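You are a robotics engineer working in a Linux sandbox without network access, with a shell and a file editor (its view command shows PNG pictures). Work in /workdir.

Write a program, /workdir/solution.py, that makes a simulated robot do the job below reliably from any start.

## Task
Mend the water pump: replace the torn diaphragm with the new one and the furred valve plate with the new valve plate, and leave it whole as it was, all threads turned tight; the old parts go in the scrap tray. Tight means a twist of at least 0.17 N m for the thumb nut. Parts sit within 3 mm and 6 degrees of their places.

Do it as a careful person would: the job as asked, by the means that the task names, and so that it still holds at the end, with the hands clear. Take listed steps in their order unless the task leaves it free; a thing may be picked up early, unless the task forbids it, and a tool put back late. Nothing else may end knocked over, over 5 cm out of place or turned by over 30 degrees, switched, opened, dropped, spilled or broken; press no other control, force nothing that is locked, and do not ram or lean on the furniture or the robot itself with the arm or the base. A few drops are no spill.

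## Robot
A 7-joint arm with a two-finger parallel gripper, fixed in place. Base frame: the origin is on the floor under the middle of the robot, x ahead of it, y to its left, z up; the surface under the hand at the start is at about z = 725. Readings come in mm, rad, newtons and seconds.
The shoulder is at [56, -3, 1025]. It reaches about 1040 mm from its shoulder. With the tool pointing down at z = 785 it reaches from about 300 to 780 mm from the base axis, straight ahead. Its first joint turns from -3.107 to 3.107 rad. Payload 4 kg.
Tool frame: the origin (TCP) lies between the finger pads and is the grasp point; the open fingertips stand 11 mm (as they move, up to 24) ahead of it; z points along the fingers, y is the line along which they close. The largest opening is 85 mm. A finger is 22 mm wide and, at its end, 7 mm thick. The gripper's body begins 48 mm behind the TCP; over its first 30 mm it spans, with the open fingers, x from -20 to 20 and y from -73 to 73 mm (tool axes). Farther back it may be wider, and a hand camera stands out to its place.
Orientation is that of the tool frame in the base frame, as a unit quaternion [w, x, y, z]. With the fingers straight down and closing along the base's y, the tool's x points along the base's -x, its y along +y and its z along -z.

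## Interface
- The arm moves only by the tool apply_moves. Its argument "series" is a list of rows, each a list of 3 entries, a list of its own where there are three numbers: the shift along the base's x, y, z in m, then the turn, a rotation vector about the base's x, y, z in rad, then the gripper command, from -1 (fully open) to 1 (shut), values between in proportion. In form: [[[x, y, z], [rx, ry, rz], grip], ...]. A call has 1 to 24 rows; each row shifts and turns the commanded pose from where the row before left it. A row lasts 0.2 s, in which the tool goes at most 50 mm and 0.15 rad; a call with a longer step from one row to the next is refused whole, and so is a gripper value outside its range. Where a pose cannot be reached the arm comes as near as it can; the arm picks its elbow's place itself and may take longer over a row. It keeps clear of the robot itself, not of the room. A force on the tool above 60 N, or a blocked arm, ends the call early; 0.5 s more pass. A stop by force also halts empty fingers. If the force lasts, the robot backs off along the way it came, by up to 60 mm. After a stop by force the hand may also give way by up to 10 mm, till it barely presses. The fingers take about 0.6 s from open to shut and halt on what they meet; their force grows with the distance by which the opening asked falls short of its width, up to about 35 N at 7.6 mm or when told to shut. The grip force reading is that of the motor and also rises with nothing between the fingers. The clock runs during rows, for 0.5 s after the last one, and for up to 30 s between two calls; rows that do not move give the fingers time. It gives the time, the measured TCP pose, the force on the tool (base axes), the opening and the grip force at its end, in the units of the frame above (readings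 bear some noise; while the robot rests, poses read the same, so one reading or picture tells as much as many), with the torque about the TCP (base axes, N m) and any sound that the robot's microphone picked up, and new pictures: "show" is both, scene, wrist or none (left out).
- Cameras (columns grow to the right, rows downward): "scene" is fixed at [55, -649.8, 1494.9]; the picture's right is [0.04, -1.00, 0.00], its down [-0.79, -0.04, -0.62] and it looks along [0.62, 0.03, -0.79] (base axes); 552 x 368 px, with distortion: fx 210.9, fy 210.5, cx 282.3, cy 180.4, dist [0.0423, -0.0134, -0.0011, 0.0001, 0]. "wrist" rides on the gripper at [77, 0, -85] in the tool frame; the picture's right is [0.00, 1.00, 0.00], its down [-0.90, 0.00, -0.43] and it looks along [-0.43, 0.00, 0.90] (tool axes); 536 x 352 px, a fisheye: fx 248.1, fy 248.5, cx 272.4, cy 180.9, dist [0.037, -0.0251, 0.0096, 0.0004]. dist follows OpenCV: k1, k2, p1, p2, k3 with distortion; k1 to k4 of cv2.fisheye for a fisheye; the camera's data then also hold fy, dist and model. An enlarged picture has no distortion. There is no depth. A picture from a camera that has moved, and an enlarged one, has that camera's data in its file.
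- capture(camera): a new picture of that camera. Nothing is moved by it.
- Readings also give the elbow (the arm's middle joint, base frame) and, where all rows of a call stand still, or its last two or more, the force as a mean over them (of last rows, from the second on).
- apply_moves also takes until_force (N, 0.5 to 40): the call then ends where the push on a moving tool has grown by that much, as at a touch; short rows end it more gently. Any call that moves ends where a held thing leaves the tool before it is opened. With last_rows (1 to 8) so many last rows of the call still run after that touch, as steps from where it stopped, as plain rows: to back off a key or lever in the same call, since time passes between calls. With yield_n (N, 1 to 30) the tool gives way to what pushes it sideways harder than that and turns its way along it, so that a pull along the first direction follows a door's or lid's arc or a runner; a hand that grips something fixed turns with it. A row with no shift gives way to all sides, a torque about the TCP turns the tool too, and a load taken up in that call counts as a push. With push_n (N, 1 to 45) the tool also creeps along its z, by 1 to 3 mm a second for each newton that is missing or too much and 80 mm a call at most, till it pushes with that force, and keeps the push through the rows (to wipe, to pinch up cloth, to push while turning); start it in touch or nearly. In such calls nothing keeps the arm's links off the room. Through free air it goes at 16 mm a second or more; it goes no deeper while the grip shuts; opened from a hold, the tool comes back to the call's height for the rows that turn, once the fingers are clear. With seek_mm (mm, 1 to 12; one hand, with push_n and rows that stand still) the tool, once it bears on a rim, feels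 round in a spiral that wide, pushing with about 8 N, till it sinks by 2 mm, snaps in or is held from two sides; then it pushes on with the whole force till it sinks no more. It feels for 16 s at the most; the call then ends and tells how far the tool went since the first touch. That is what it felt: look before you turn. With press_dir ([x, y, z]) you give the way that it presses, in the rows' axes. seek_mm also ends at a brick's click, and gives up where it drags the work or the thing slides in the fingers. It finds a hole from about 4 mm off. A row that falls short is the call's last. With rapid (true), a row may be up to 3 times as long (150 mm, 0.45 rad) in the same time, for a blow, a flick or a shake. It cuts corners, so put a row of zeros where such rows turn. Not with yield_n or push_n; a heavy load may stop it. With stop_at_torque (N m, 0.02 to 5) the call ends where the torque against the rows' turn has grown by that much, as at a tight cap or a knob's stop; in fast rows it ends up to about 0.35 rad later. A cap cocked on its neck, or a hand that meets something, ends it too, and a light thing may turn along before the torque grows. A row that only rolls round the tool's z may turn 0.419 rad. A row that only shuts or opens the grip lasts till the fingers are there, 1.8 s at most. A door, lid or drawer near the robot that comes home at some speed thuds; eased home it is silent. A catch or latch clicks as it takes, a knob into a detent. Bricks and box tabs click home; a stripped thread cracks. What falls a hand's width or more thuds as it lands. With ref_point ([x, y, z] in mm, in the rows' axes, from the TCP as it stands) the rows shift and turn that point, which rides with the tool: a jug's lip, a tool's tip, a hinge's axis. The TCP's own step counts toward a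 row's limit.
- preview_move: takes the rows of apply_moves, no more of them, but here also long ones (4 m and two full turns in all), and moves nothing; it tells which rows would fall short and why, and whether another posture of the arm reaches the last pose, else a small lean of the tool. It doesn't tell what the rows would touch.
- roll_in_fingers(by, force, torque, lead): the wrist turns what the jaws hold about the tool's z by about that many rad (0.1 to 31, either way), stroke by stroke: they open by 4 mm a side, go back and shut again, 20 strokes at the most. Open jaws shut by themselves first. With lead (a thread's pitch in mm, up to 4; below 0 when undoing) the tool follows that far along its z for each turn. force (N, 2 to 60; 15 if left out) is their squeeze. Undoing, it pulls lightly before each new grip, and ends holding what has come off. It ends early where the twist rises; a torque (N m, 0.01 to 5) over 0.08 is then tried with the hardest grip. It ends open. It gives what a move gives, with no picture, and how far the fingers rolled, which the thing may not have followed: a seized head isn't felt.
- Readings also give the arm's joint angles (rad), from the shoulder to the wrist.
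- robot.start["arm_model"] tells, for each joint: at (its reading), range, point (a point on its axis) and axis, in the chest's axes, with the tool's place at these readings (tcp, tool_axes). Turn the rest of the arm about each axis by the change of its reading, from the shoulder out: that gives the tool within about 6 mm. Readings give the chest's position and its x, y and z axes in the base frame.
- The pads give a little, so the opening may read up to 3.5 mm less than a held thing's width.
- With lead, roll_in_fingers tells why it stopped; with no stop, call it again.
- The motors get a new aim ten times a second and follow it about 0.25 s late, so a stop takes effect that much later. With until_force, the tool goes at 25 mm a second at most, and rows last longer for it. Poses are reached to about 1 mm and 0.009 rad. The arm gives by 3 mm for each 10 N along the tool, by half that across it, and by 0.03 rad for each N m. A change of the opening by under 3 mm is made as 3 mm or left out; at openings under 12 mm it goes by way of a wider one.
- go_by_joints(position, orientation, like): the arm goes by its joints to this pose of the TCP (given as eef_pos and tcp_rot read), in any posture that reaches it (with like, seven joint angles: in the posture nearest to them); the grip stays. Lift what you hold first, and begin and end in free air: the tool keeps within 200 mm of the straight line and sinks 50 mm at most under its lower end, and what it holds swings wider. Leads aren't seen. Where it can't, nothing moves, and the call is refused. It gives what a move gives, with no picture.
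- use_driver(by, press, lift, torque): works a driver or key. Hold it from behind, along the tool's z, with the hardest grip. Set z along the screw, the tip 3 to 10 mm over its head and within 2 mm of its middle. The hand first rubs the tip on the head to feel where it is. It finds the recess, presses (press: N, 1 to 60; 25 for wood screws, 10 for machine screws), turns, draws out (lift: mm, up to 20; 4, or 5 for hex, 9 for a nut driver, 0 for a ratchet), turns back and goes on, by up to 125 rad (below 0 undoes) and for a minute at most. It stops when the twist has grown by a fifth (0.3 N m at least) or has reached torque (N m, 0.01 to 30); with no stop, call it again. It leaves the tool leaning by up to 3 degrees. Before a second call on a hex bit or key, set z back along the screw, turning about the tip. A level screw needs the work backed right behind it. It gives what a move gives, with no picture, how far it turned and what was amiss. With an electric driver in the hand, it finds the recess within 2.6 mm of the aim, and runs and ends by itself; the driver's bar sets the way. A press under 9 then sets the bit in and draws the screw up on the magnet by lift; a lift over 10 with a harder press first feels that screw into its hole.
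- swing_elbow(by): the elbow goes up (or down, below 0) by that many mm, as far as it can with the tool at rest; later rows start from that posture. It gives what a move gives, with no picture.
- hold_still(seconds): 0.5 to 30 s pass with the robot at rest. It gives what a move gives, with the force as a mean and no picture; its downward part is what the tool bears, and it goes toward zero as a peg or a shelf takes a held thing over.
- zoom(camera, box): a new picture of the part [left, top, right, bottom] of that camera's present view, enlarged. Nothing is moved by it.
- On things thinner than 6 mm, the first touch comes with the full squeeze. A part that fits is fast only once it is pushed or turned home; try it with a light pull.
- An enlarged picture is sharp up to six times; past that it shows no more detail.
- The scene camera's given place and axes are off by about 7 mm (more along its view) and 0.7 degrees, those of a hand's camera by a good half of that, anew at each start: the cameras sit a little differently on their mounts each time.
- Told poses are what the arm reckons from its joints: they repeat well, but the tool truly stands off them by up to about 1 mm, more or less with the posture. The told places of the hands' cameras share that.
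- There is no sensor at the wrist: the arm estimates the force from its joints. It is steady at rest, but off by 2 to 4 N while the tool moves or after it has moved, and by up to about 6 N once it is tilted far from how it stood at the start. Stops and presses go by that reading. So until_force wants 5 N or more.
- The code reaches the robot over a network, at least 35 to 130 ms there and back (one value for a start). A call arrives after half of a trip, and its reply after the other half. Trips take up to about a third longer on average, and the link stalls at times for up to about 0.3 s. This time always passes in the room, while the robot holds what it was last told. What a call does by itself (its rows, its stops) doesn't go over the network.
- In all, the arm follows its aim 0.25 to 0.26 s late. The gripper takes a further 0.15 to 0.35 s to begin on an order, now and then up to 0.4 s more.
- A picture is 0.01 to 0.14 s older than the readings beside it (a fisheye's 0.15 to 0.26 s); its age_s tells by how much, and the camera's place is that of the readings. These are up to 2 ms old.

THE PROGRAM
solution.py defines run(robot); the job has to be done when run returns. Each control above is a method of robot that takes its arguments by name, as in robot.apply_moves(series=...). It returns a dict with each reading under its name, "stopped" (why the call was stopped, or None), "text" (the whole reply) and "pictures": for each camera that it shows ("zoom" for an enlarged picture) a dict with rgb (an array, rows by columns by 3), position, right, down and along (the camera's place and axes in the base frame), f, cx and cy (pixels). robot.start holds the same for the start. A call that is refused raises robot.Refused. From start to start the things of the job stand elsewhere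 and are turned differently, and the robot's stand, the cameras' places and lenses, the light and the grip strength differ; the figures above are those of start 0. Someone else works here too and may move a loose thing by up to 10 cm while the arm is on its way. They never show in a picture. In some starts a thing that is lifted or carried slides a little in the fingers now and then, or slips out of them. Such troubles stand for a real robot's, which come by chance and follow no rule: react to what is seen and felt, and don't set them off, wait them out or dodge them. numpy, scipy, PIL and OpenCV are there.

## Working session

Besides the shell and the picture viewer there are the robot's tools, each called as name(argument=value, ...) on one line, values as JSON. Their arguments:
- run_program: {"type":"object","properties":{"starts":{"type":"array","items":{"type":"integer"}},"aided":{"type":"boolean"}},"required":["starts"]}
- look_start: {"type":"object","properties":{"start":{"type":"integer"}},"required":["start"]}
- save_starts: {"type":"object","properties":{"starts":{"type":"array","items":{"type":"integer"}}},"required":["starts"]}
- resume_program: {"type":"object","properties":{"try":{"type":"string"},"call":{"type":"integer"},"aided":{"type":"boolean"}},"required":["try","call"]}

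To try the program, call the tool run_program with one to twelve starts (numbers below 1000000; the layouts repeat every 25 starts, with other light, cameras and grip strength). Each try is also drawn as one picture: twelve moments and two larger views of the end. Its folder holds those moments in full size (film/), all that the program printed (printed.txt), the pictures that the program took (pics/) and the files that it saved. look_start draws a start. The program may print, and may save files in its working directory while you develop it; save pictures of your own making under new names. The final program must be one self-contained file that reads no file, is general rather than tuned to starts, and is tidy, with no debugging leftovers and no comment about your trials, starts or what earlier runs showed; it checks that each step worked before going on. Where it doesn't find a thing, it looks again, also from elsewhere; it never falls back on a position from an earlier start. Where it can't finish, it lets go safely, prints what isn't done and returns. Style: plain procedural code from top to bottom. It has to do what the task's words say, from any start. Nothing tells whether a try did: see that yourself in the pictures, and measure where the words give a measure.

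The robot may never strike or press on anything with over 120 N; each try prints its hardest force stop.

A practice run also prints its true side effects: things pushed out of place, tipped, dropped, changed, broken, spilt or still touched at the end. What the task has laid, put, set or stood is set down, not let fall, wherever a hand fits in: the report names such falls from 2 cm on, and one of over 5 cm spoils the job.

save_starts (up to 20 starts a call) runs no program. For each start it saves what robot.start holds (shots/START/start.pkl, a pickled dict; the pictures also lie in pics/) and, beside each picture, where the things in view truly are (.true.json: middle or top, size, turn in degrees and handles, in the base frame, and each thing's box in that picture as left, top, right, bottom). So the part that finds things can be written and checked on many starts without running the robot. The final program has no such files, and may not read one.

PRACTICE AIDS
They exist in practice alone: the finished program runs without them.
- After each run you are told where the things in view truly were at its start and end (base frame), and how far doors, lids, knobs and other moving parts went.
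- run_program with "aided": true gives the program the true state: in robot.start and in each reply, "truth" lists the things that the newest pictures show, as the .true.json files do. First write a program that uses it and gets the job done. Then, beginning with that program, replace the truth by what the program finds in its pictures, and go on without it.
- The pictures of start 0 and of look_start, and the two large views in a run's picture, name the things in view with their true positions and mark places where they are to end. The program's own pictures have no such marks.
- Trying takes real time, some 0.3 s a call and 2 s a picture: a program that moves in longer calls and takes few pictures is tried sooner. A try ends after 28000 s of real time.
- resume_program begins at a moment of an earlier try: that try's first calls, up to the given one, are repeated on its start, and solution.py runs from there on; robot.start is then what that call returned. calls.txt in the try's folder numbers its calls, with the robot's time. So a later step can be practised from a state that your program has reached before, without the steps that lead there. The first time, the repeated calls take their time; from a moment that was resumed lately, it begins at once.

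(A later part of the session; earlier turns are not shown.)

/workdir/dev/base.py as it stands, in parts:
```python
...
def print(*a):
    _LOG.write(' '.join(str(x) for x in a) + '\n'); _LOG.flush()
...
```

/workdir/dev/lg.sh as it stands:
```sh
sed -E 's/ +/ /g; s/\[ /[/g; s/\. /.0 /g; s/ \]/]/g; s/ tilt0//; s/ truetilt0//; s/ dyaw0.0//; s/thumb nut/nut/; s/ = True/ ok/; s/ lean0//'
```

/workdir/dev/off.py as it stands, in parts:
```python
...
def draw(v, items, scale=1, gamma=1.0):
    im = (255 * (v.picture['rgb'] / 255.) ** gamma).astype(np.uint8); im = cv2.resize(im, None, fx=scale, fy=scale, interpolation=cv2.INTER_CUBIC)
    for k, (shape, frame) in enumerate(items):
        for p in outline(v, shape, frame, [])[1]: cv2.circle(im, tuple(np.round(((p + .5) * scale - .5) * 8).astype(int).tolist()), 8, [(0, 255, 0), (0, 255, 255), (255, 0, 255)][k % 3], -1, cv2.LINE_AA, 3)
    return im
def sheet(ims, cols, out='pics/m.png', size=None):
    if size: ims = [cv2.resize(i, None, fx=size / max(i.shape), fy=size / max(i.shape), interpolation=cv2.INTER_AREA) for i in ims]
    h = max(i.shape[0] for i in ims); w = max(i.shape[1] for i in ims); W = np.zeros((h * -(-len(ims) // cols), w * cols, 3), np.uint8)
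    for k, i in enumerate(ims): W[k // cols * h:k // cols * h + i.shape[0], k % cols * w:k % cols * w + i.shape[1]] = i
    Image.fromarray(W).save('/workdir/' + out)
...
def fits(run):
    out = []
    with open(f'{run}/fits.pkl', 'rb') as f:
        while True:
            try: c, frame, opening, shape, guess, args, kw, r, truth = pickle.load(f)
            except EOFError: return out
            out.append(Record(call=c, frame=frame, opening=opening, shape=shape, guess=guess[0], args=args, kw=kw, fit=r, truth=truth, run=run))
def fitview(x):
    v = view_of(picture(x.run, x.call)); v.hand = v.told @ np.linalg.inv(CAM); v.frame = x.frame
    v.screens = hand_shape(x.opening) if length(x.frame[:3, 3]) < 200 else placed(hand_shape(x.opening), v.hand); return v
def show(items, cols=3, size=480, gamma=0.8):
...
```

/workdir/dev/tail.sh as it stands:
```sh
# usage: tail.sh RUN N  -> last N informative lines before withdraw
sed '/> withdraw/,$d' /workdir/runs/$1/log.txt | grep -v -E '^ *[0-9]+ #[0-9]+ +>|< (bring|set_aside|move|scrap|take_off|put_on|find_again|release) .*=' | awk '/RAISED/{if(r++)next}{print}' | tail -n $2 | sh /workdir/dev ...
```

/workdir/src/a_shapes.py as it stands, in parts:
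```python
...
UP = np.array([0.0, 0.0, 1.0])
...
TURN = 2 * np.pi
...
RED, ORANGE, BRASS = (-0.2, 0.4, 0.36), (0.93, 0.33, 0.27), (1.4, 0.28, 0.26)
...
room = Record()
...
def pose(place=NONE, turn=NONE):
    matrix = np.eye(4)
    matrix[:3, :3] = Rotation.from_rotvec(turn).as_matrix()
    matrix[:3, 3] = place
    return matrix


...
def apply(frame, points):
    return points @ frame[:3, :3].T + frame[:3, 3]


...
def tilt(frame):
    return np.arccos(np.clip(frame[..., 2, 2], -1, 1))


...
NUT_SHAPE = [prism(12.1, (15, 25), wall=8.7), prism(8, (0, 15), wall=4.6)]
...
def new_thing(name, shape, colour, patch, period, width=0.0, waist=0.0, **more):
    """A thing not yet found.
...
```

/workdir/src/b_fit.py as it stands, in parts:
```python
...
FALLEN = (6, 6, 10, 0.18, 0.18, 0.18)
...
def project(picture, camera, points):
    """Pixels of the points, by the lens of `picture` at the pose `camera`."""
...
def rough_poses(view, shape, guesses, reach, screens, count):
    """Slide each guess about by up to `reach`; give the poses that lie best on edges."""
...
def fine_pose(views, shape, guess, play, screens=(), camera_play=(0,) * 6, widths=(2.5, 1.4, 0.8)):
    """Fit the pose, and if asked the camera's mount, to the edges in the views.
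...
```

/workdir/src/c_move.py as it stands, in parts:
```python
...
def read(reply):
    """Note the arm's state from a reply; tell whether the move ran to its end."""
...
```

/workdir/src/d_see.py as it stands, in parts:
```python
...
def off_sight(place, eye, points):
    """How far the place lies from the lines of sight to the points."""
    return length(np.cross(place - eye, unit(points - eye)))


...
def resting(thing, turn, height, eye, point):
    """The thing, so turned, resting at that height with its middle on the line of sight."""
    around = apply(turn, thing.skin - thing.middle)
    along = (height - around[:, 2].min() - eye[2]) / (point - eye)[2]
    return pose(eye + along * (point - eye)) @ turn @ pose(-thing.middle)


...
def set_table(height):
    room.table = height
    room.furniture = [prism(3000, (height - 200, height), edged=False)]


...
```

run_program(starts=[100,101,102,103,104,105,106,107,183,109,110,111], aided=true)

```text
start 100: the program ran to its end; ended at 2072 s after 722 calls; force stops 0; side effects: none; picture: runs/019_start100/film.png
truly, at the start (base frame, mm): new diaphragm middle [389.0, -599.0, 730.0], turned -156.0 degrees; new valve plate middle [450.0, -671.0, 731.0], turned -175.0 degrees; pump head middle [470.0, -499.0, 832.0], turned -135.0 degrees; thumb nut middle [470.0, -456.0, 852.0], turned -135.0 degrees; thumb nut middle [513.0, -499.0, 852.0], turned -135.0 degrees; thumb nut middle [428.0, -499.0, 852.0], turned -135.0 degrees; thumb nut middle [470.0, -541.0, 852.0], turned -135.0 degrees; scrap top [258.0, -711.0, 729.0], turned -135.0 degrees; pump motor middle [470.0, -499.0, 788.0], turned -135.0 degrees
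truly, at the end (base frame, mm): pump head middle [471.0, -499.0, 832.0], turned -135.0 degrees; thumb nut middle [470.0, -456.0, 852.0], turned 159.0 degrees; thumb nut middle [390.0, -307.0, 736.0], turned 57.0 degrees; thumb nut middle [523.0, -303.0, 737.0], turned -7.0 degrees; thumb nut middle [470.0, -541.0, 852.0], turned -17.0 degrees; torn diaphragm middle [270.0, -723.0, 734.0], turned -165.0 degrees; furred valve plate middle [223.0, -676.0, 735.0], turned -165.0 degrees; scrap top [258.0, -711.0, 729.0], turned -135.0 degrees; brass inlet cap middle [757.0, -14.0, 732.0], turned -135.0 degrees; red pipe middle [780.0, -112.0, 763.0], turned -148.0 degrees; blue pipe middle [827.0, -66.0, 763.0], turned -135.0 degrees
Stopped: the thumb nut could not be brought to its place. Not done: put the thumb nuts back and turn them tight; see that the old parts still lie in the scrap tray.

start 101: the program ran to its end; ended at 1361 s after 507 calls; force stops 0; side effects: none; picture: runs/019_start101/film.png
truly, at the start (base frame, mm): new diaphragm middle [252.0, -616.0, 730.0], turned -115.0 degrees; new valve plate middle [193.0, -519.0, 731.0], turned -74.0 degrees; pump head middle [364.0, -534.0, 832.0], turned -135.0 degrees; thumb nut middle [364.0, -491.0, 852.0], turned -135.0 degrees; thumb nut middle [407.0, -534.0, 852.0], turned -135.0 degrees; thumb nut middle [322.0, -534.0, 852.0], turned -135.0 degrees; thumb nut middle [364.0, -576.0, 852.0], turned -135.0 degrees; scrap top [152.0, -746.0, 729.0], turned -135.0 degrees; pump motor middle [364.0, -534.0, 788.0], turned -135.0 degrees
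truly, at the end (base frame, mm): pump head middle [365.0, -533.0, 832.0], turned -136.0 degrees; thumb nut middle [365.0, -490.0, 852.0], turned -55.0 degrees; thumb nut middle [407.0, -533.0, 852.0], turned -42.0 degrees; thumb nut middle [322.0, -532.0, 852.0], turned -28.0 degrees; thumb nut middle [364.0, -575.0, 852.0], turned -34.0 degrees; torn diaphragm middle [165.0, -758.0, 734.0], turned -165.0 degrees; furred valve plate middle [118.0, -713.0, 735.0], turned -165.0 degrees; scrap top [152.0, -747.0, 729.0], turned -135.0 degrees; scrap tray middle [152.0, -747.0, 739.0], turned -135.0 degrees; pump motor middle [364.0, -533.0, 788.0], turned -136.0 degrees; leaflet middle [512.0, -759.0, 858.0], turned -124.0 degrees
The pump is mended.

start 102: the program ran to its end; ended at 1550 s after 611 calls; force stops 0; side effects: none; picture: runs/019_start102/film.png
truly, at the start (base frame, mm): new diaphragm middle [216.0, -585.0, 730.0], turned 72.0 degrees; new valve plate middle [177.0, -472.0, 731.0], turned -108.0 degrees; pump head middle [329.0, -499.0, 832.0], turned -135.0 degrees; thumb nut middle [329.0, -456.0, 852.0], turned -135.0 degrees; thumb nut middle [371.0, -499.0, 852.0], turned -135.0 degrees; thumb nut middle [286.0, -499.0, 852.0], turned -135.0 degrees; thumb nut middle [329.0, -541.0, 852.0], turned -135.0 degrees; scrap top [117.0, -711.0, 729.0], turned -135.0 degrees; red pipe middle [639.0, -112.0, 763.0], turned -135.0 degrees; red pipe middle [677.0, -151.0, 763.0], turned -135.0 degrees; blue pipe middle [685.0, -66.0, 763.0], turned -135.0 degrees; brass inlet cap middle [615.0, -14.0, 732.0], turned -135.0 degrees; blue pipe middle [723.0, -104.0, 763.0], turned -135.0 degrees
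truly, at the end (base frame, mm): pump head middle [329.0, -497.0, 832.0], turned -135.0 degrees; thumb nut middle [330.0, -455.0, 852.0], turned -8.0 degrees; thumb nut middle [372.0, -498.0, 852.0], turned -37.0 degrees; thumb nut middle [287.0, -497.0, 852.0], turned 27.0 degrees; thumb nut middle [329.0, -540.0, 852.0], turned 55.0 degrees; torn diaphragm middle [154.0, -749.0, 734.0], turned -150.0 degrees; furred valve plate middle [106.0, -700.0, 735.0], turned -166.0 degrees; scrap top [117.0, -711.0, 729.0], turned -135.0 degrees; scrap tray middle [117.0, -711.0, 739.0], turned -135.0 degrees; leaflet middle [381.0, -761.0, 858.0], turned -137.0 degrees; pump motor middle [330.0, -498.0, 788.0], turned -136.0 degrees
The pump is mended.

start 103: the program ran to its end; ended at 1360 s after 523 calls; force stops 0; side effects: none; picture: runs/019_start103/film.png
truly, at the start (base frame, mm): new diaphragm middle [188.0, -549.0, 730.0], turned 49.0 degrees; new valve plate middle [560.0, -361.0, 731.0], turned 155.0 degrees; pump head middle [435.0, -463.0, 832.0], turned -135.0 degrees; thumb nut middle [435.0, -421.0, 852.0], turned -135.0 degrees; thumb nut middle [477.0, -463.0, 852.0], turned -135.0 degrees; thumb nut middle [392.0, -463.0, 852.0], turned -135.0 degrees; thumb nut middle [435.0, -506.0, 852.0], turned -135.0 degrees; scrap top [330.0, -673.0, 729.0], turned 97.0 degrees; pump motor middle [435.0, -463.0, 788.0], turned -135.0 degrees
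truly, at the end (base frame, mm): pump head middle [435.0, -463.0, 832.0], turned -135.0 degrees; thumb nut middle [434.0, -421.0, 852.0], turned 13.0 degrees; thumb nut middle [477.0, -463.0, 852.0], turned -48.0 degrees; thumb nut middle [392.0, -463.0, 852.0], turned 126.0 degrees; thumb nut middle [435.0, -506.0, 852.0], turned -53.0 degrees; torn diaphragm middle [379.0, -667.0, 734.0], turned -112.0 degrees; furred valve plate middle [313.0, -677.0, 735.0], turned -157.0 degrees; scrap top [330.0, -674.0, 729.0], turned 97.0 degrees; pump motor middle [434.0, -463.0, 788.0], turned -135.0 degrees; scrap tray middle [330.0, -674.0, 739.0], turned 97.0 degrees; leaflet middle [564.0, -757.0, 858.0], turned -135.0 degrees
The pump is mended.

start 104: the program ran to its end; ended at 1402 s after 550 calls; force stops 0; side effects: none; picture: runs/019_start104/film.png
truly, at the start (base frame, mm): new diaphragm middle [158.0, -595.0, 730.0], turned -156.0 degrees; new valve plate middle [249.0, -692.0, 731.0], turned 113.0 degrees; pump head middle [258.0, -499.0, 832.0], turned -135.0 degrees; thumb nut middle [258.0, -456.0, 852.0], turned -135.0 degrees; thumb nut middle [301.0, -499.0, 852.0], turned -135.0 degrees; thumb nut middle [216.0, -499.0, 852.0], turned -135.0 degrees; thumb nut middle [258.0, -541.0, 852.0], turned -135.0 degrees; scrap top [46.0, -711.0, 729.0], turned -135.0 degrees
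truly, at the end (base frame, mm): pump head middle [260.0, -499.0, 832.0], turned -137.0 degrees; thumb nut middle [261.0, -456.0, 852.0], turned -174.0 degrees; thumb nut middle [301.0, -500.0, 852.0], turned 25.0 degrees; thumb nut middle [217.0, -497.0, 852.0], turned -9.0 degrees; thumb nut middle [258.0, -541.0, 852.0], turned -45.0 degrees; torn diaphragm middle [81.0, -747.0, 734.0], turned -149.0 degrees; furred valve plate middle [33.0, -701.0, 735.0], turned -165.0 degrees; scrap top [46.0, -711.0, 729.0], turned -135.0 degrees; scrap tray middle [46.0, -711.0, 739.0], turned -135.0 degrees; pump motor middle [259.0, -498.0, 788.0], turned -137.0 degrees; leaflet middle [409.0, -814.0, 858.0], turned -132.0 degrees
The pump is mended.

start 105: the program ran to its end; ended at 1433 s after 512 calls; force stops 0; side effects: none; picture: runs/019_start105/film.png
truly, at the start (base frame, mm): new diaphragm middle [274.0, -629.0, 730.0], turned 30.0 degrees; new valve plate middle [429.0, -728.0, 731.0], turned -124.0 degrees; pump head middle [400.0, -569.0, 832.0], turned -135.0 degrees; thumb nut middle [400.0, -527.0, 852.0], turned -135.0 degrees; thumb nut middle [442.0, -569.0, 852.0], turned -135.0 degrees; thumb nut middle [357.0, -569.0, 852.0], turned -135.0 degrees; thumb nut middle [400.0, -612.0, 852.0], turned -135.0 degrees; scrap top [187.0, -781.0, 729.0], turned -135.0 degrees
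truly, at the end (base frame, mm): pump head middle [400.0, -569.0, 832.0], turned -134.0 degrees; thumb nut middle [399.0, -527.0, 852.0], turned -42.0 degrees; thumb nut middle [442.0, -569.0, 852.0], turned -9.0 degrees; thumb nut middle [357.0, -570.0, 852.0], turned -48.0 degrees; thumb nut middle [400.0, -612.0, 852.0], turned -106.0 degrees; torn diaphragm middle [200.0, -794.0, 734.0], turned -165.0 degrees; furred valve plate middle [151.0, -748.0, 735.0], turned -165.0 degrees; scrap top [188.0, -782.0, 729.0], turned -135.0 degrees; scrap tray middle [188.0, -782.0, 739.0], turned -135.0 degrees; pump motor middle [399.0, -569.0, 788.0], turned -135.0 degrees
The pump is mended.

start 106: the program ran to its end; ended at 1377 s after 520 calls; force stops 0; side effects: none; picture: runs/019_start106/film.png
truly, at the start (base frame, mm): new diaphragm middle [154.0, -634.0, 730.0], turned 168.0 degrees; new valve plate middle [183.0, -477.0, 731.0], turned 86.0 degrees; pump head middle [293.0, -534.0, 832.0], turned -135.0 degrees; thumb nut middle [293.0, -491.0, 852.0], turned -135.0 degrees; thumb nut middle [336.0, -534.0, 852.0], turned -135.0 degrees; thumb nut middle [251.0, -534.0, 852.0], turned -135.0 degrees; thumb nut middle [293.0, -576.0, 852.0], turned -135.0 degrees; scrap top [81.0, -746.0, 729.0], turned -135.0 degrees; pump motor middle [293.0, -534.0, 788.0], turned -135.0 degrees; scrap tray middle [81.0, -746.0, 739.0], turned -135.0 degrees
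truly, at the end (base frame, mm): pump head middle [295.0, -533.0, 832.0], turned -136.0 degrees; thumb nut middle [295.0, -491.0, 852.0], turned -151.0 degrees; thumb nut middle [336.0, -534.0, 852.0], turned -26.0 degrees; thumb nut middle [251.0, -532.0, 852.0], turned -51.0 degrees; thumb nut middle [293.0, -576.0, 852.0], turned -23.0 degrees; torn diaphragm middle [94.0, -759.0, 734.0], turned 180.0 degrees; furred valve plate middle [46.0, -711.0, 735.0], turned -165.0 degrees; scrap top [81.0, -747.0, 729.0], turned -135.0 degrees; scrap tray middle [81.0, -747.0, 739.0], turned -135.0 degrees; pump motor middle [294.0, -533.0, 788.0], turned -136.0 degrees; leaflet middle [456.0, -764.0, 858.0], turned -123.0 degrees
The pump is mended.

start 107: the program ran to its end; ended at 1413 s after 556 calls; force stops 0; side effects: none; picture: runs/019_start107/film.png
truly, at the start (base frame, mm): new diaphragm middle [286.0, -329.0, 730.0], turned 104.0 degrees; new valve plate middle [249.0, -522.0, 731.0], turned -60.0 degrees; pump head middle [400.0, -428.0, 832.0], turned -135.0 degrees; thumb nut middle [400.0, -385.0, 852.0], turned -135.0 degrees; thumb nut middle [442.0, -428.0, 852.0], turned -135.0 degrees; thumb nut middle [357.0, -428.0, 852.0], turned -135.0 degrees; thumb nut middle [400.0, -470.0, 852.0], turned -135.0 degrees; scrap top [187.0, -640.0, 729.0], turned -135.0 degrees; scrap tray middle [187.0, -640.0, 739.0], turned -135.0 degrees; pump motor middle [400.0, -428.0, 788.0], turned -135.0 degrees
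truly, at the end (base frame, mm): pump head middle [401.0, -427.0, 832.0], turned -135.0 degrees; thumb nut middle [401.0, -384.0, 852.0], turned -169.0 degrees; thumb nut middle [443.0, -427.0, 852.0], turned -73.0 degrees; thumb nut middle [358.0, -426.0, 852.0], turned -30.0 degrees; thumb nut middle [400.0, -469.0, 852.0], turned -33.0 degrees; torn diaphragm middle [153.0, -606.0, 734.0], turned -165.0 degrees; furred valve plate middle [200.0, -652.0, 735.0], turned -165.0 degrees; scrap top [187.0, -640.0, 729.0], turned -135.0 degrees; scrap tray middle [187.0, -640.0, 739.0], turned -135.0 degrees; pump motor middle [400.0, -426.0, 788.0], turned -135.0 degrees
The pump is mended.

start 183: the program ran to its end; ended at 115 s after 83 calls; force stops 0; side effects: none; picture: runs/019_start183/film.png
truly, at the start (base frame, mm): new diaphragm middle [349.0, -243.0, 730.0], turned 56.0 degrees; new valve plate middle [197.0, -677.0, 731.0], turned 168.0 degrees; pump head middle [329.0, -428.0, 832.0], turned -135.0 degrees; thumb nut middle [329.0, -385.0, 852.0], turned -135.0 degrees; thumb nut middle [371.0, -428.0, 852.0], turned -135.0 degrees; thumb nut middle [286.0, -428.0, 852.0], turned -135.0 degrees; thumb nut middle [329.0, -470.0, 852.0], turned -135.0 degrees; scrap top [110.0, -509.0, 729.0], turned 48.0 degrees; pump motor middle [329.0, -428.0, 788.0], turned -135.0 degrees; scrap tray middle [110.0, -509.0, 739.0], turned 48.0 degrees
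truly, at the end (base frame, mm): new diaphragm middle [349.0, -243.0, 730.0], turned 56.0 degrees; new valve plate middle [197.0, -677.0, 731.0], turned 168.0 degrees; pump head middle [329.0, -428.0, 832.0], turned -135.0 degrees; thumb nut middle [329.0, -385.0, 852.0], turned -135.0 degrees; thumb nut middle [371.0, -428.0, 852.0], turned -135.0 degrees; thumb nut middle [286.0, -428.0, 852.0], turned -135.0 degrees; thumb nut middle [329.0, -470.0, 852.0], turned -135.0 degrees; scrap top [110.0, -509.0, 729.0], turned 48.0 degrees; pump motor middle [329.0, -428.0, 788.0], turned -135.0 degrees; scrap tray middle [110.0, -509.0, 739.0], turned 48.0 degrees
Stopped: the new diaphragm is nowhere to be seen. Not done: find the pump, the new parts and the scrap tray; take off the thumb nuts and the pump head; lay the old valve plate and diaphragm in the scrap tray; fit the new diaphragm and valve plate; put the pump head back; put the thumb nuts back and turn them tight; see that the old parts still lie in the scrap tray.

start 109: the program ran to its end; ended at 326 s after 140 calls; force stops 0; side effects: none; picture: runs/019_start109/film.png
truly, at the start (base frame, mm): new diaphragm middle [243.0, -601.0, 730.0], turned -38.0 degrees; new valve plate middle [102.0, -476.0, 731.0], turned 120.0 degrees; pump head middle [293.0, -463.0, 832.0], turned -135.0 degrees; thumb nut middle [293.0, -421.0, 852.0], turned -135.0 degrees; thumb nut middle [336.0, -463.0, 852.0], turned -135.0 degrees; thumb nut middle [251.0, -463.0, 852.0], turned -135.0 degrees; thumb nut middle [293.0, -506.0, 852.0], turned -135.0 degrees; scrap top [81.0, -675.0, 729.0], turned -135.0 degrees
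truly, at the end (base frame, mm): new diaphragm middle [243.0, -601.0, 730.0], turned -38.0 degrees; new valve plate middle [102.0, -476.0, 731.0], turned 120.0 degrees; pump head middle [293.0, -463.0, 832.0], turned -135.0 degrees; thumb nut middle [395.0, -293.0, 736.0], turned 105.0 degrees; thumb nut middle [336.0, -463.0, 852.0], turned -135.0 degrees; thumb nut middle [251.0, -463.0, 852.0], turned -135.0 degrees; thumb nut middle [293.0, -505.0, 852.0], turned -135.0 degrees; scrap top [81.0, -675.0, 729.0], turned -135.0 degrees; scrap tray middle [81.0, -675.0, 739.0], turned -135.0 degrees; pump motor middle [293.0, -463.0, 788.0], turned -135.0 degrees
Stopped: the hand can't get at the thumb nut. Not done: take off the thumb nuts and the pump head; lay the old valve plate and diaphragm in the scrap tray; fit the new diaphragm and valve plate; put the pump head back; put the thumb nuts back and turn them tight; see that the old parts still lie in the scrap tray.

start 110: the program ran to its end; ended at 1520 s after 641 calls; force stops 0; side effects: none; picture: runs/019_start110/film.png
truly, at the start (base frame, mm): new diaphragm middle [169.0, -412.0, 730.0], turned -65.0 degrees; new valve plate middle [435.0, -492.0, 731.0], turned 122.0 degrees; pump head middle [364.0, -392.0, 832.0], turned -135.0 degrees; thumb nut middle [364.0, -350.0, 852.0], turned -135.0 degrees; thumb nut middle [407.0, -392.0, 852.0], turned -135.0 degrees; thumb nut middle [322.0, -392.0, 852.0], turned -135.0 degrees; thumb nut middle [364.0, -435.0, 852.0], turned -135.0 degrees; scrap top [152.0, -605.0, 729.0], turned -135.0 degrees; pump motor middle [364.0, -392.0, 788.0], turned -135.0 degrees
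truly, at the end (base frame, mm): pump head middle [366.0, -391.0, 832.0], turned -134.0 degrees; thumb nut middle [365.0, -349.0, 852.0], turned 112.0 degrees; thumb nut middle [408.0, -391.0, 852.0], turned -4.0 degrees; thumb nut middle [323.0, -392.0, 852.0], turned 26.0 degrees; thumb nut middle [366.0, -433.0, 852.0], turned 4.0 degrees; torn diaphragm middle [117.0, -570.0, 734.0], turned -165.0 degrees; furred valve plate middle [165.0, -618.0, 735.0], turned -150.0 degrees; scrap top [152.0, -605.0, 729.0], turned -135.0 degrees; scrap tray middle [152.0, -605.0, 739.0], turned -135.0 degrees; pump motor middle [366.0, -391.0, 788.0], turned -134.0 degrees
The pump is mended.

start 111: the program ran to its end; ended at 1433 s after 549 calls; force stops 0; side effects: none; picture: runs/019_start111/film.png
truly, at the start (base frame, mm): new diaphragm middle [155.0, -452.0, 730.0], turned -78.0 degrees; new valve plate middle [334.0, -686.0, 731.0], turned 81.0 degrees; pump head middle [329.0, -499.0, 832.0], turned -135.0 degrees; thumb nut middle [329.0, -456.0, 852.0], turned -135.0 degrees; thumb nut middle [371.0, -499.0, 852.0], turned -135.0 degrees; thumb nut middle [286.0, -499.0, 852.0], turned -135.0 degrees; thumb nut middle [329.0, -541.0, 852.0], turned -135.0 degrees; scrap top [117.0, -711.0, 729.0], turned -135.0 degrees; pump motor middle [329.0, -499.0, 788.0], turned -135.0 degrees; red pipe middle [639.0, -112.0, 763.0], turned -135.0 degrees
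truly, at the end (base frame, mm): pump head middle [331.0, -497.0, 832.0], turned -136.0 degrees; thumb nut middle [331.0, -455.0, 852.0], turned -2.0 degrees; thumb nut middle [373.0, -498.0, 852.0], turned -53.0 degrees; thumb nut middle [288.0, -497.0, 852.0], turned -9.0 degrees; thumb nut middle [330.0, -540.0, 852.0], turned -34.0 degrees; torn diaphragm middle [153.0, -746.0, 734.0], turned -164.0 degrees; furred valve plate middle [105.0, -699.0, 735.0], turned -165.0 degrees; scrap top [117.0, -711.0, 729.0], turned -135.0 degrees; scrap tray middle [117.0, -711.0, 739.0], turned -135.0 degrees; pump motor middle [330.0, -498.0, 788.0], turned -136.0 degrees; leaflet middle [415.0, -848.0, 858.0], turned -136.0 degrees
The pump is mended.
```

```bash
cd /workdir; grep -H -E '!SHORT|!UNWIND|!STOP|!SOUND|!FORCE' runs/019_*/log.txt | sh dev/lg.sh | cut -c10-190 | head -20; echo; sh dev/tail.sh 019_start109 22; echo; grep -n -E '> put_on' runs/019_start100/log.txt; n=$(grep -n '> put_on thumb nut 2' runs/019_start100/log.txt | cut -d: -f1); tail -n +$n runs/019_start100/log.txt | grep -v -E '^ *[0-9]+ #[0-9]+ +>' | head -22 | sh dev/lg.sh | cut -c1-190
```

```text
start100/log.txt: 579 #182 !UNWIND hand[427.5 -498.6 891.2] j3=-1.11 j7=1.92/2.39 w=25.0
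start100/log.txt: 1176 #458 !STOP stopped in row 6: the held thing left the tool; the commanded pose is now the measured one [-2.4, -0.6, -0.4]
start100/log.txt: 1176 #458 !SOUND heard thud
start100/log.txt: 1189 #465 !FORCE [-1.8, -1.1, 15.9] [768.2, -90.4, 812.3]
start100/log.txt: 1193 #467 !UNWIND hand[767.2 -88.6 806.3] lean17 j3=0.15 j7=0.47/0.43 w=42.9
start100/log.txt: 1203 #470 !FORCE [-5.5, -2.4, 16.9] [766.0, -91.6, 811.6]
start100/log.txt: 1203 #470 !UNWIND hand[766.0 -91.6 811.6] lean18 j3=0.03 j7=0.42/0.41 w=41.9
start100/log.txt: 1227 #480 !FORCE [-14.9, 3.3, 17.2] [924.9, -20.8, 809.6]
start100/log.txt: 1232 #482 !FORCE [-13.2, 2.7, 14.4] [924.5, -18.0, 807.8]
start100/log.txt: 1232 #482 !UNWIND hand[924.5 -18.0 807.8] lean36 j3=-0.28 j7=0.72/0.92 w=41.6
start100/log.txt: 1242 #485 !FORCE [-15.5, 0.9, 17.5] [925.4, -21.6, 809.8]
start100/log.txt: 1242 #485 !UNWIND hand[925.4 -21.6 809.8] lean37 j3=-0.20 j7=0.79/0.93 w=40.6
start100/log.txt: 1253 #488 !FORCE [-16.1, -0.5, 16.4] [924.4, -22.5, 809.8]
start100/log.txt: 1253 #488 !UNWIND hand[924.4 -22.5 809.8] lean36 j3=-0.19 j7=0.79/0.92 w=40.3
start100/log.txt: 1265 #491 !FORCE [-17.6, 0.1, 17.3] [925.1, -24.1, 810.0]
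start100/log.txt: 1270 #493 !FORCE [-15.3, 1.9, 17.3] [924.7, -19.3, 808.1]
start100/log.txt: 1270 #493 !UNWIND hand[924.7 -19.3 808.1] lean36 j3=-0.19 j7=0.79/0.92 w=41.6
start100/log.txt: 1281 #496 !FORCE [-15.5, 3.3, 16.5] [924.6, -19.1, 807.8]
start100/log.txt: 1281 #496 !UNWIND hand[924.6 -19.1 807.8] lean36 j3=-0.16 j7=0.80/0.90 w=41.9
start100/log.txt: 1292 #499 !FORCE [-15.9, 0.0, 16.6] [924.5, -22.9, 809.6]

 262 #114 - fits_at nut [11.3 -677.4 737.6] True = [] q0.13@114 .18 .32 .35 .24 
 262 #115 - fits_at nut [31.3 -697.4 737.6] True = [] q0.15@115 .14 .35 .30 .20 
 262 #116 - fits_at nut [51.3 -717.4 737.6] True = [] q0.13@116 .13 .33 .33 .11 
 262 #117 - fits_at nut [71.3 -737.4 737.6] True = [] q0.19@117 .13 .33 .30 .18 
 262 #118 - fits_at nut [96.3 -762.4 737.6] True = [] q0.21@118 .19 .33 .31 .33 
 262 #119 - fits_at nut [-8.7 -657.4 737.6] True = [] q0.21@119 .17 .31 .27 .24 
 280 #123 - fits_at nut [51.3 -577.4 737.6] True = [] q0.25@123 .27 .23 .29 .48 
 280 #124 - fits_at nut [103.8 -639.9 737.6] True = [] q0.04@124 .08 .51 .40 .47 
 280 #125 - fits_at nut [83.8 -619.9 737.6] True = [fit0.54] q0.06@125 .06 .54 .49 .47 
 280 #125 < find nut [115.9 -625.4 742.1] True = at[103.7 -600.3 752.2] tilt65 err[-147.3 -137.3 -99.8] 51s
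 280 #125 < pick nut = False at[103.7 -600.3 752.2] tilt65 err[-147.3 -137.3 -99.8] 58s
 280 #125 - plan nut slope0 NONE 1s
 280 #125 - plan nut slope75 lean 6>5 roll -1.0>-0.9 goal[433.8 -349.9 732.9] 0s
 296 #128 - refresh nut = False at[103.7 -600.3 752.2] tilt65 err[-147.3 -137.3 -99.8] q0.11@128 
 300 #132 - fits_at nut [41.3 -594.9 737.6] True = [] q0.15@132 .21 .28 .24 .26 
 300 #133 - fits_at nut [81.3 -622.4 737.6] True = [] q0.14@133 .07 .25 .20 .13 
 300 #134 - fits_at nut [101.3 -642.4 737.6] True = [] q0.12@134 .12 .41 .21 .16 
 300 #135 - fits_at nut [23.8 -617.4 737.6] True = [] q0.19@135 .16 .20 .17 .17 
 312 #139 - fits_at nut [23.8 -689.9 737.6] True = [fit0.54] q0.15@139 .13 .54 .15 .21 
 312 #139 < find nut [103.7 -600.3 752.2] True = at[4.9 -688.6 737.0] tilt89 err[-246.1 -225.6 -115.0] 21s
 312 #139 < pick nut = False at[4.9 -688.6 737.0] tilt89 err[-246.1 -225.6 -115.0] 28s
 312 #139 - plan nut slope0 NONE 1s

200:   799 #339 > put_on thumb nut 0
223:   955 #396 > put_on thumb nut 1
244:  1161 #449 > put_on thumb nut 2
 1161 #449 - plan nut slope0 lean 0>0 roll -0.1>0.0 goal[513.1 -498.6 846.3] 0s
 1167 #451 - refresh nut ok at[440.1 -322.8 737.5] err[-0.9 0.2 0.5] q0.74@451 
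 1172 #456 - take_hold nut ok at[440.1 -322.8 737.5] err[-0.9 0.2 -0.5] hand[440.1 -322.7 761.0] j3=0.36 j7=0.18/-0.17 w=25.0 q0.66@456 q0.64@456 
 1174 #457 - lift nut ok at[439.7 -322.4 745.9] err[-0.3 0.6 -0.1] hand[439.7 -322.5 769.3] j3=0.37 j7=0.17/-0.17 w=25.0 
 1174 #457 < pick nut ok at[439.7 -322.4 745.9] err[-0.3 0.6 -0.1] 9s
 1176 #458 !STOP stopped in row 6: the held thing left the tool; the commanded pose is now the measured one [-2.4, -0.6, -0.4]
 1176 #458 !SOUND heard thud
 1176 #458 < bring RAISED Slipped('a part slipped out of the fingers') hand[440.3 -322.6 913.4] j3=0.48 j7=0.09/-0.17 w=0.0
 1179 #462 - fits_at nut [392.7 -305.8 737.6] True = [] q0.25@462 .33 .42 .45 .41 
 1179 #463 - fits_at nut [750.2 -20.8 737.6] True = [] q0.26@463 .23 .25 .33 .32 
 1179 #464 - fits_at nut [752.7 -113.3 737.6] True = [fit0.55] q0.16@464 .17 .37 .55 .37 
 1179 #464 < find nut [440.3 -322.5 890.0] True = at[751.7 -109.8 739.7] tilt42 err[228.7 193.2 2.7] 9s
 1179 #464 < find_again nut = at[751.7 -109.8 739.7] tilt42 err[228.7 193.2 2.7] 9s
 1179 #464 - plan nut slope0 lean 17>30 roll 0.4>-1.6 goal[597.7 -370.8 725.1] 0s
 1189 #465 !FORCE [-1.8, -1.1, 15.9] [768.2, -90.4, 812.3]
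 1193 #467 !UNWIND hand[767.2 -88.6 806.3] lean17 j3=0.15 j7=0.47/0.43 w=42.9
 1203 #470 !FORCE [-5.5, -2.4, 16.9] [766.0, -91.6, 811.6]
 1203 #470 !UNWIND hand[766.0 -91.6 811.6] lean18 j3=0.03 j7=0.42/0.41 w=41.9
 1213 #474 - refresh nut = False at[751.7 -109.8 739.7] tilt42 err[228.7 193.2 2.7] q0.30@474 
 1219 #478 - fits_at nut [767.7 -5.8 737.6] True = [] q0.27@478 .26 .37 .30 .34 
 1219 #479 - fits_at nut [945.2 -0.8 737.6] True = [fit0.57 fit0.59] q0.62@479 .28 .57 .59 .32 
 1219 #479 < find nut [751.7 -109.8 739.7] True = at[958.9 -22.8 738.8] tilt54 err[435.9 280.2 1.8] 9s
```

```bash
cd /workdir && sh dev/tail.sh 019_start183 8; grep capture runs/019_start183/calls.txt | tr '\n' ' '
```

```text
 104 #74 - fits_at new diaphragm [386.3 -455.4 730.3] False = [] q0.00@74 
 110 #77 - fits_at new diaphragm [693.8 -110.4 730.3] False = [] q0.15@77 
 110 #78 - fits_at new diaphragm [638.8 -55.4 730.3] False = [] q0.19@78 
 110 #79 - fits_at new diaphragm [731.3 -140.4 730.3] False = [] q0.16@79 
 110 #80 - fits_at new diaphragm [686.3 -62.9 730.3] False = [] q0.15@80 
 110 #81 - fits_at new diaphragm [611.3 47.1 730.3] False = [] q0.14@81 
 110 #82 - fits_at new diaphragm [446.3 -445.4 730.3] False = [] q0.10@82 
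 110 #82 < find RAISED Stuck('the new diaphragm is nowhere to be seen') hand[190.9 -378.5 964.0] lean29 j3=0.53 j7=1.41/1.31 w=85.2
1 0.1 s capture 10 26.6 s capture 37 73.3 s capture 39 75.8 s capture 41 78.2 s capture 44 80.7 s capture 51 87.0 s capture 59 94.9 s capture 63 99.4 s capture 69 104.5 s capture 76 110.5 s capture 
```

```bash
cd /workdir && n=$(grep -n '< unscrew' runs/019_start109/log.txt | head -1 | cut -d: -f1); tail -n +$((n+1)) runs/019_start109/log.txt | grep -v -E '^ *[0-9]+ #[0-9]+ +>' | head -12 | sh dev/lg.sh | cut -c1-190; cd dev; python3 - <<'E'
from off import *
import re
L=open('/workdir/runs/019_start109/log.txt').read()
c=[x.call for x in fits('/workdir/runs/019_start109') if 70<x.call<92]; print(sorted(set(c)))
c=sorted(set(c))
show([('019_start100',462),('019_start100',464),('019_start100',479),('019_start100',461),('019_start183',44),('019_start183',51),('019_start183',63),('019_start183',69)]+[('019_start109',k) for k in c[1:5]],4,330)
E
```

```text
 175 #74 - take_hold nut ok at[293.8 -419.8 867.5] err[0.8 -0.8 1.5] hand[293.3 -419.3 890.8] j3=-1.30 j7=1.28/2.05 w=24.8 q0.64@74 q0.68@74 
 175 #74 - plan nut slope0 lean 0>1 roll 2.0>-0.1 goal[433.8 -349.9 725.1] 0s
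 175 #74 !UNWIND hand[293.3 -419.3 890.8] j3=-1.30 j7=1.28/2.05 w=24.8
 186 #77 !STOP stopped in row 17: the held thing left the tool; the commanded pose is now the measured one [1.2, 0.0, 1.9]
 186 #77 < bring RAISED Slipped('a part slipped out of the fingers') hand[432.3 -349.4 778.7] lean1 j3=-0.04 j7=-0.10/-0.07 w=0.0
 190 #81 - fits_at nut [398.8 -292.4 737.6] True = [] q0.40@81 .35 .40 .45 .40 
 190 #82 - fits_at nut [576.3 15.1 737.6] True = [] q0.31@82 .24 .25 .34 .35 
 190 #83 - fits_at nut [593.8 37.6 737.6] True = [] q0.26@83 .22 .26 .33 .31 
 190 #84 - fits_at nut [311.3 -542.4 737.6] True = [] q0.00@84 .63 .29 .35 .34 .26 .16 .37 .36 .00 .44 .38 .00 .44 .43 7s
 205 #88 - fits_at nut [393.8 -297.4 737.6] True = [] q0.30@88 .33 .45 .47 .37 
 205 #89 - fits_at nut [571.3 7.6 737.6] True = [] q0.22@89 .23 .30 .22 .41 
 205 #90 - fits_at nut [638.8 -139.9 737.6] True = [fit0.57] q0.22@90 .15 .25 .57 .62 
[74, 81, 82, 83, 84, 88, 89, 90]
```

View /workdir/pics/m.png

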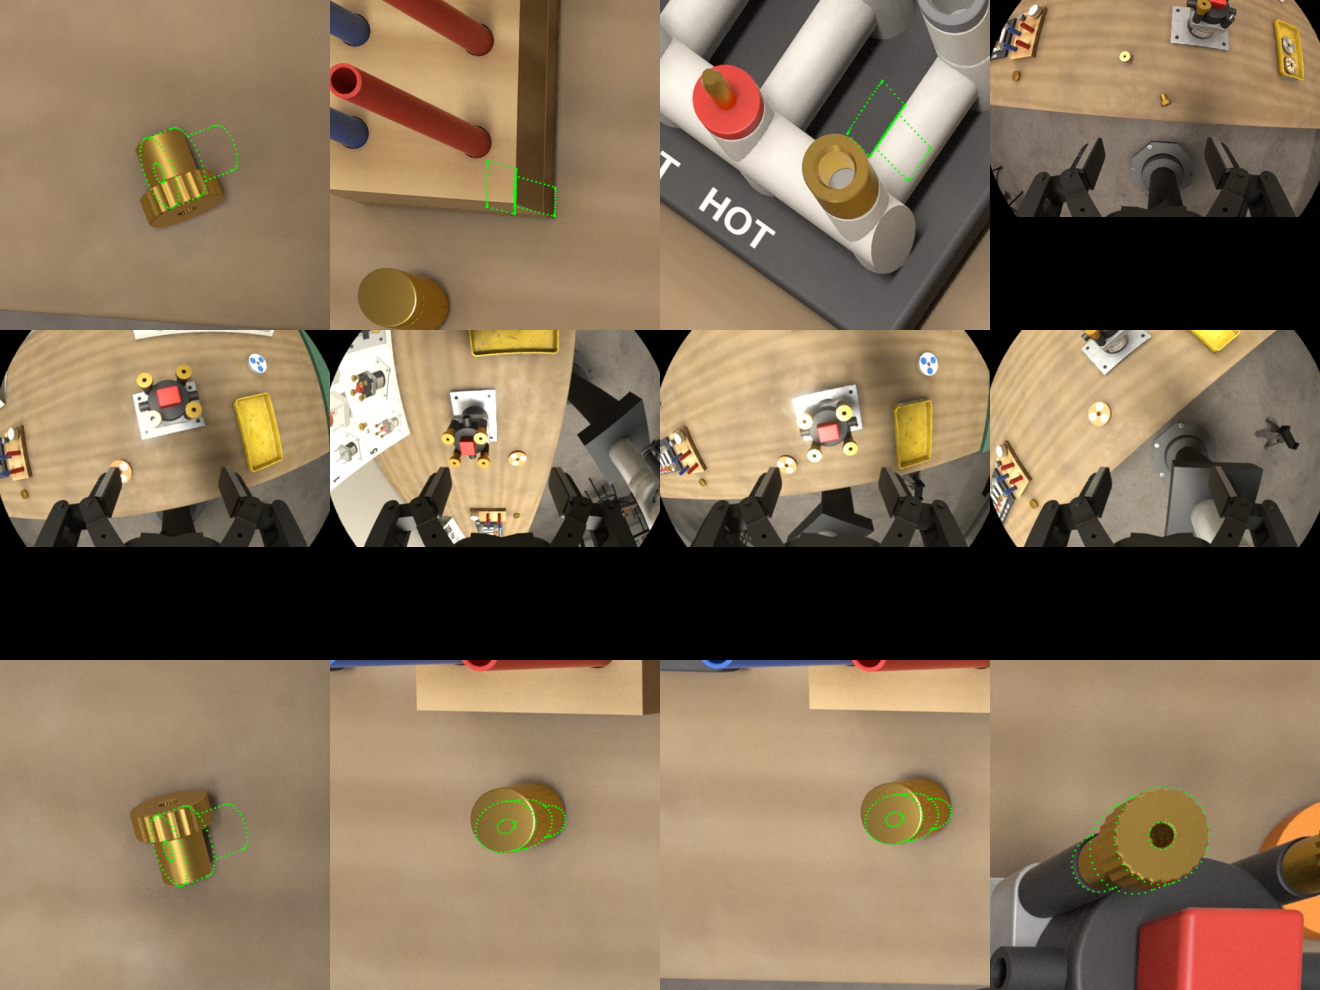

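```bash
cd /workdir/dev; cat > t13.py <<'E'
from off import *
import re
def nutcases():
    """every picture taken by fits_at/refresh with a truly tipped nut near its middle"""
    out = []
    for run in sorted(glob.glob('/workdir/runs/0[12][0-9]_*')):
        if not os.path.exists(run + '/fits.pkl') or int(run.split('/')[-1][:3]) < 12: continue
        calls = {int(l.split()[1][1:]) for l in open(run + '/log.txt') if '- fits_at thumb nut' in l}; done = set()
        for x in fits(run):
            if x.call in calls and x.call not in done:
                done.add(x.call); eye = x.frame[:3, 3]; p = apply(x.guess, UP * 12.5)
                ts = [t for t in x.truth if t['name'] == 'thumb nut' and off_sight(np.array(t['centre']), eye, p) < 14 and t['centre'][2] < 800]
                x.point = eye + (p - eye) * (737.5 - eye[2]) / (p[2] - eye[2]); x.true = ts[0] if ts else None; out.append(x)
    return out
if __name__ == '__main__':
    cs = nutcases(); pickle.dump(cs, open('/tmp/nutcases.pkl', 'wb')); print(len(cs), sum(bool(c.true) for c in cs))
    room.things = []; set_table(725); nut = new_thing("thumb nut", NUT_SHAPE, BRASS, 25, 0, 24.5, 20, lying=1.31); ims = []
    for x in [c for c in cs if c.true and c.true.get('tilt', 0) in range(72, 79)]:
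        v = fitview(x); eye = v.frame[:3, 3]
        g = [resting(nut, pose(turn=UP * h) @ pose(turn=[1.31, 0, 0]), 725, eye, x.point) for h in np.arange(0, TURN, .22)]
        fs = [fine_pose([v], nut.shape, r, FALLEN) for r in rough_poses(v, nut.shape, g, 21, (), 29)]; k = int(np.argmax([f.share for f in fs]))
        print(x.run[-12:], x.call, f'top3 {max(f.share for f in fs[:3]):.2f} best {fs[k].share:.2f} rank {k} tilt {np.degrees(tilt(fs[k].pose)):.0f}')
        im = draw(v, [(nut.shape, fs[k].pose)]); c = project(v.picture, v.frame, np.array(x.true['centre'], float)).astype(int); ims.append(cv2.getRectSubPix(im, (240, 240), (float(c[0]), float(c[1]))))
    sheet(ims, 8, size=165)
E
python3 t13.py
```

```text
142 58
/012_start53 392 top3 0.69 best 0.69 rank 0 tilt 75
/012_start53 401 top3 0.70 best 0.70 rank 0 tilt 75
/012_start56 441 top3 0.62 best 0.65 rank 10 tilt 76
/012_start56 453 top3 0.65 best 0.65 rank 1 tilt 73
/012_start58 452 top3 0.62 best 0.63 rank 4 tilt 76
/012_start58 461 top3 0.62 best 0.63 rank 4 tilt 76
/013_start53 156 top3 0.58 best 0.72 rank 5 tilt 80
/013_start53 162 top3 0.76 best 0.76 rank 2 tilt 79
/013_start77 118 top3 0.69 best 0.69 rank 7 tilt 79
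/013_start79 202 top3 0.62 best 0.62 rank 2 tilt 74
/013_start80 465 top3 0.61 best 0.61 rank 0 tilt 75
/013_start84 208 top3 0.70 best 0.72 rank 5 tilt 75
/013_start85 75 top3 0.55 best 0.55 rank 1 tilt 75
/013_start85 81 top3 0.61 best 0.61 rank 0 tilt 72
/013_start85 202 top3 0.35 best 0.58 rank 25 tilt 75
/013_start85 209 top3 0.59 best 0.59 rank 1 tilt 66
/013_start85 215 top3 0.37 best 0.59 rank 7 tilt 78
/013_start85 222 top3 0.54 best 0.58 rank 26 tilt 80
/013_start85 429 top3 0.50 best 0.50 rank 1 tilt 77
/013_start85 761 top3 0.59 best 0.59 rank 0 tilt 79
019_start100 462 top3 0.61 best 0.61 rank 0 tilt 76
019_start109 81 top3 0.37 best 0.57 rank 4 tilt 78
019_start109 88 top3 0.45 best 0.45 rank 0 tilt 77
019_start109 98 top3 0.46 best 0.46 rank 1 tilt 76
```

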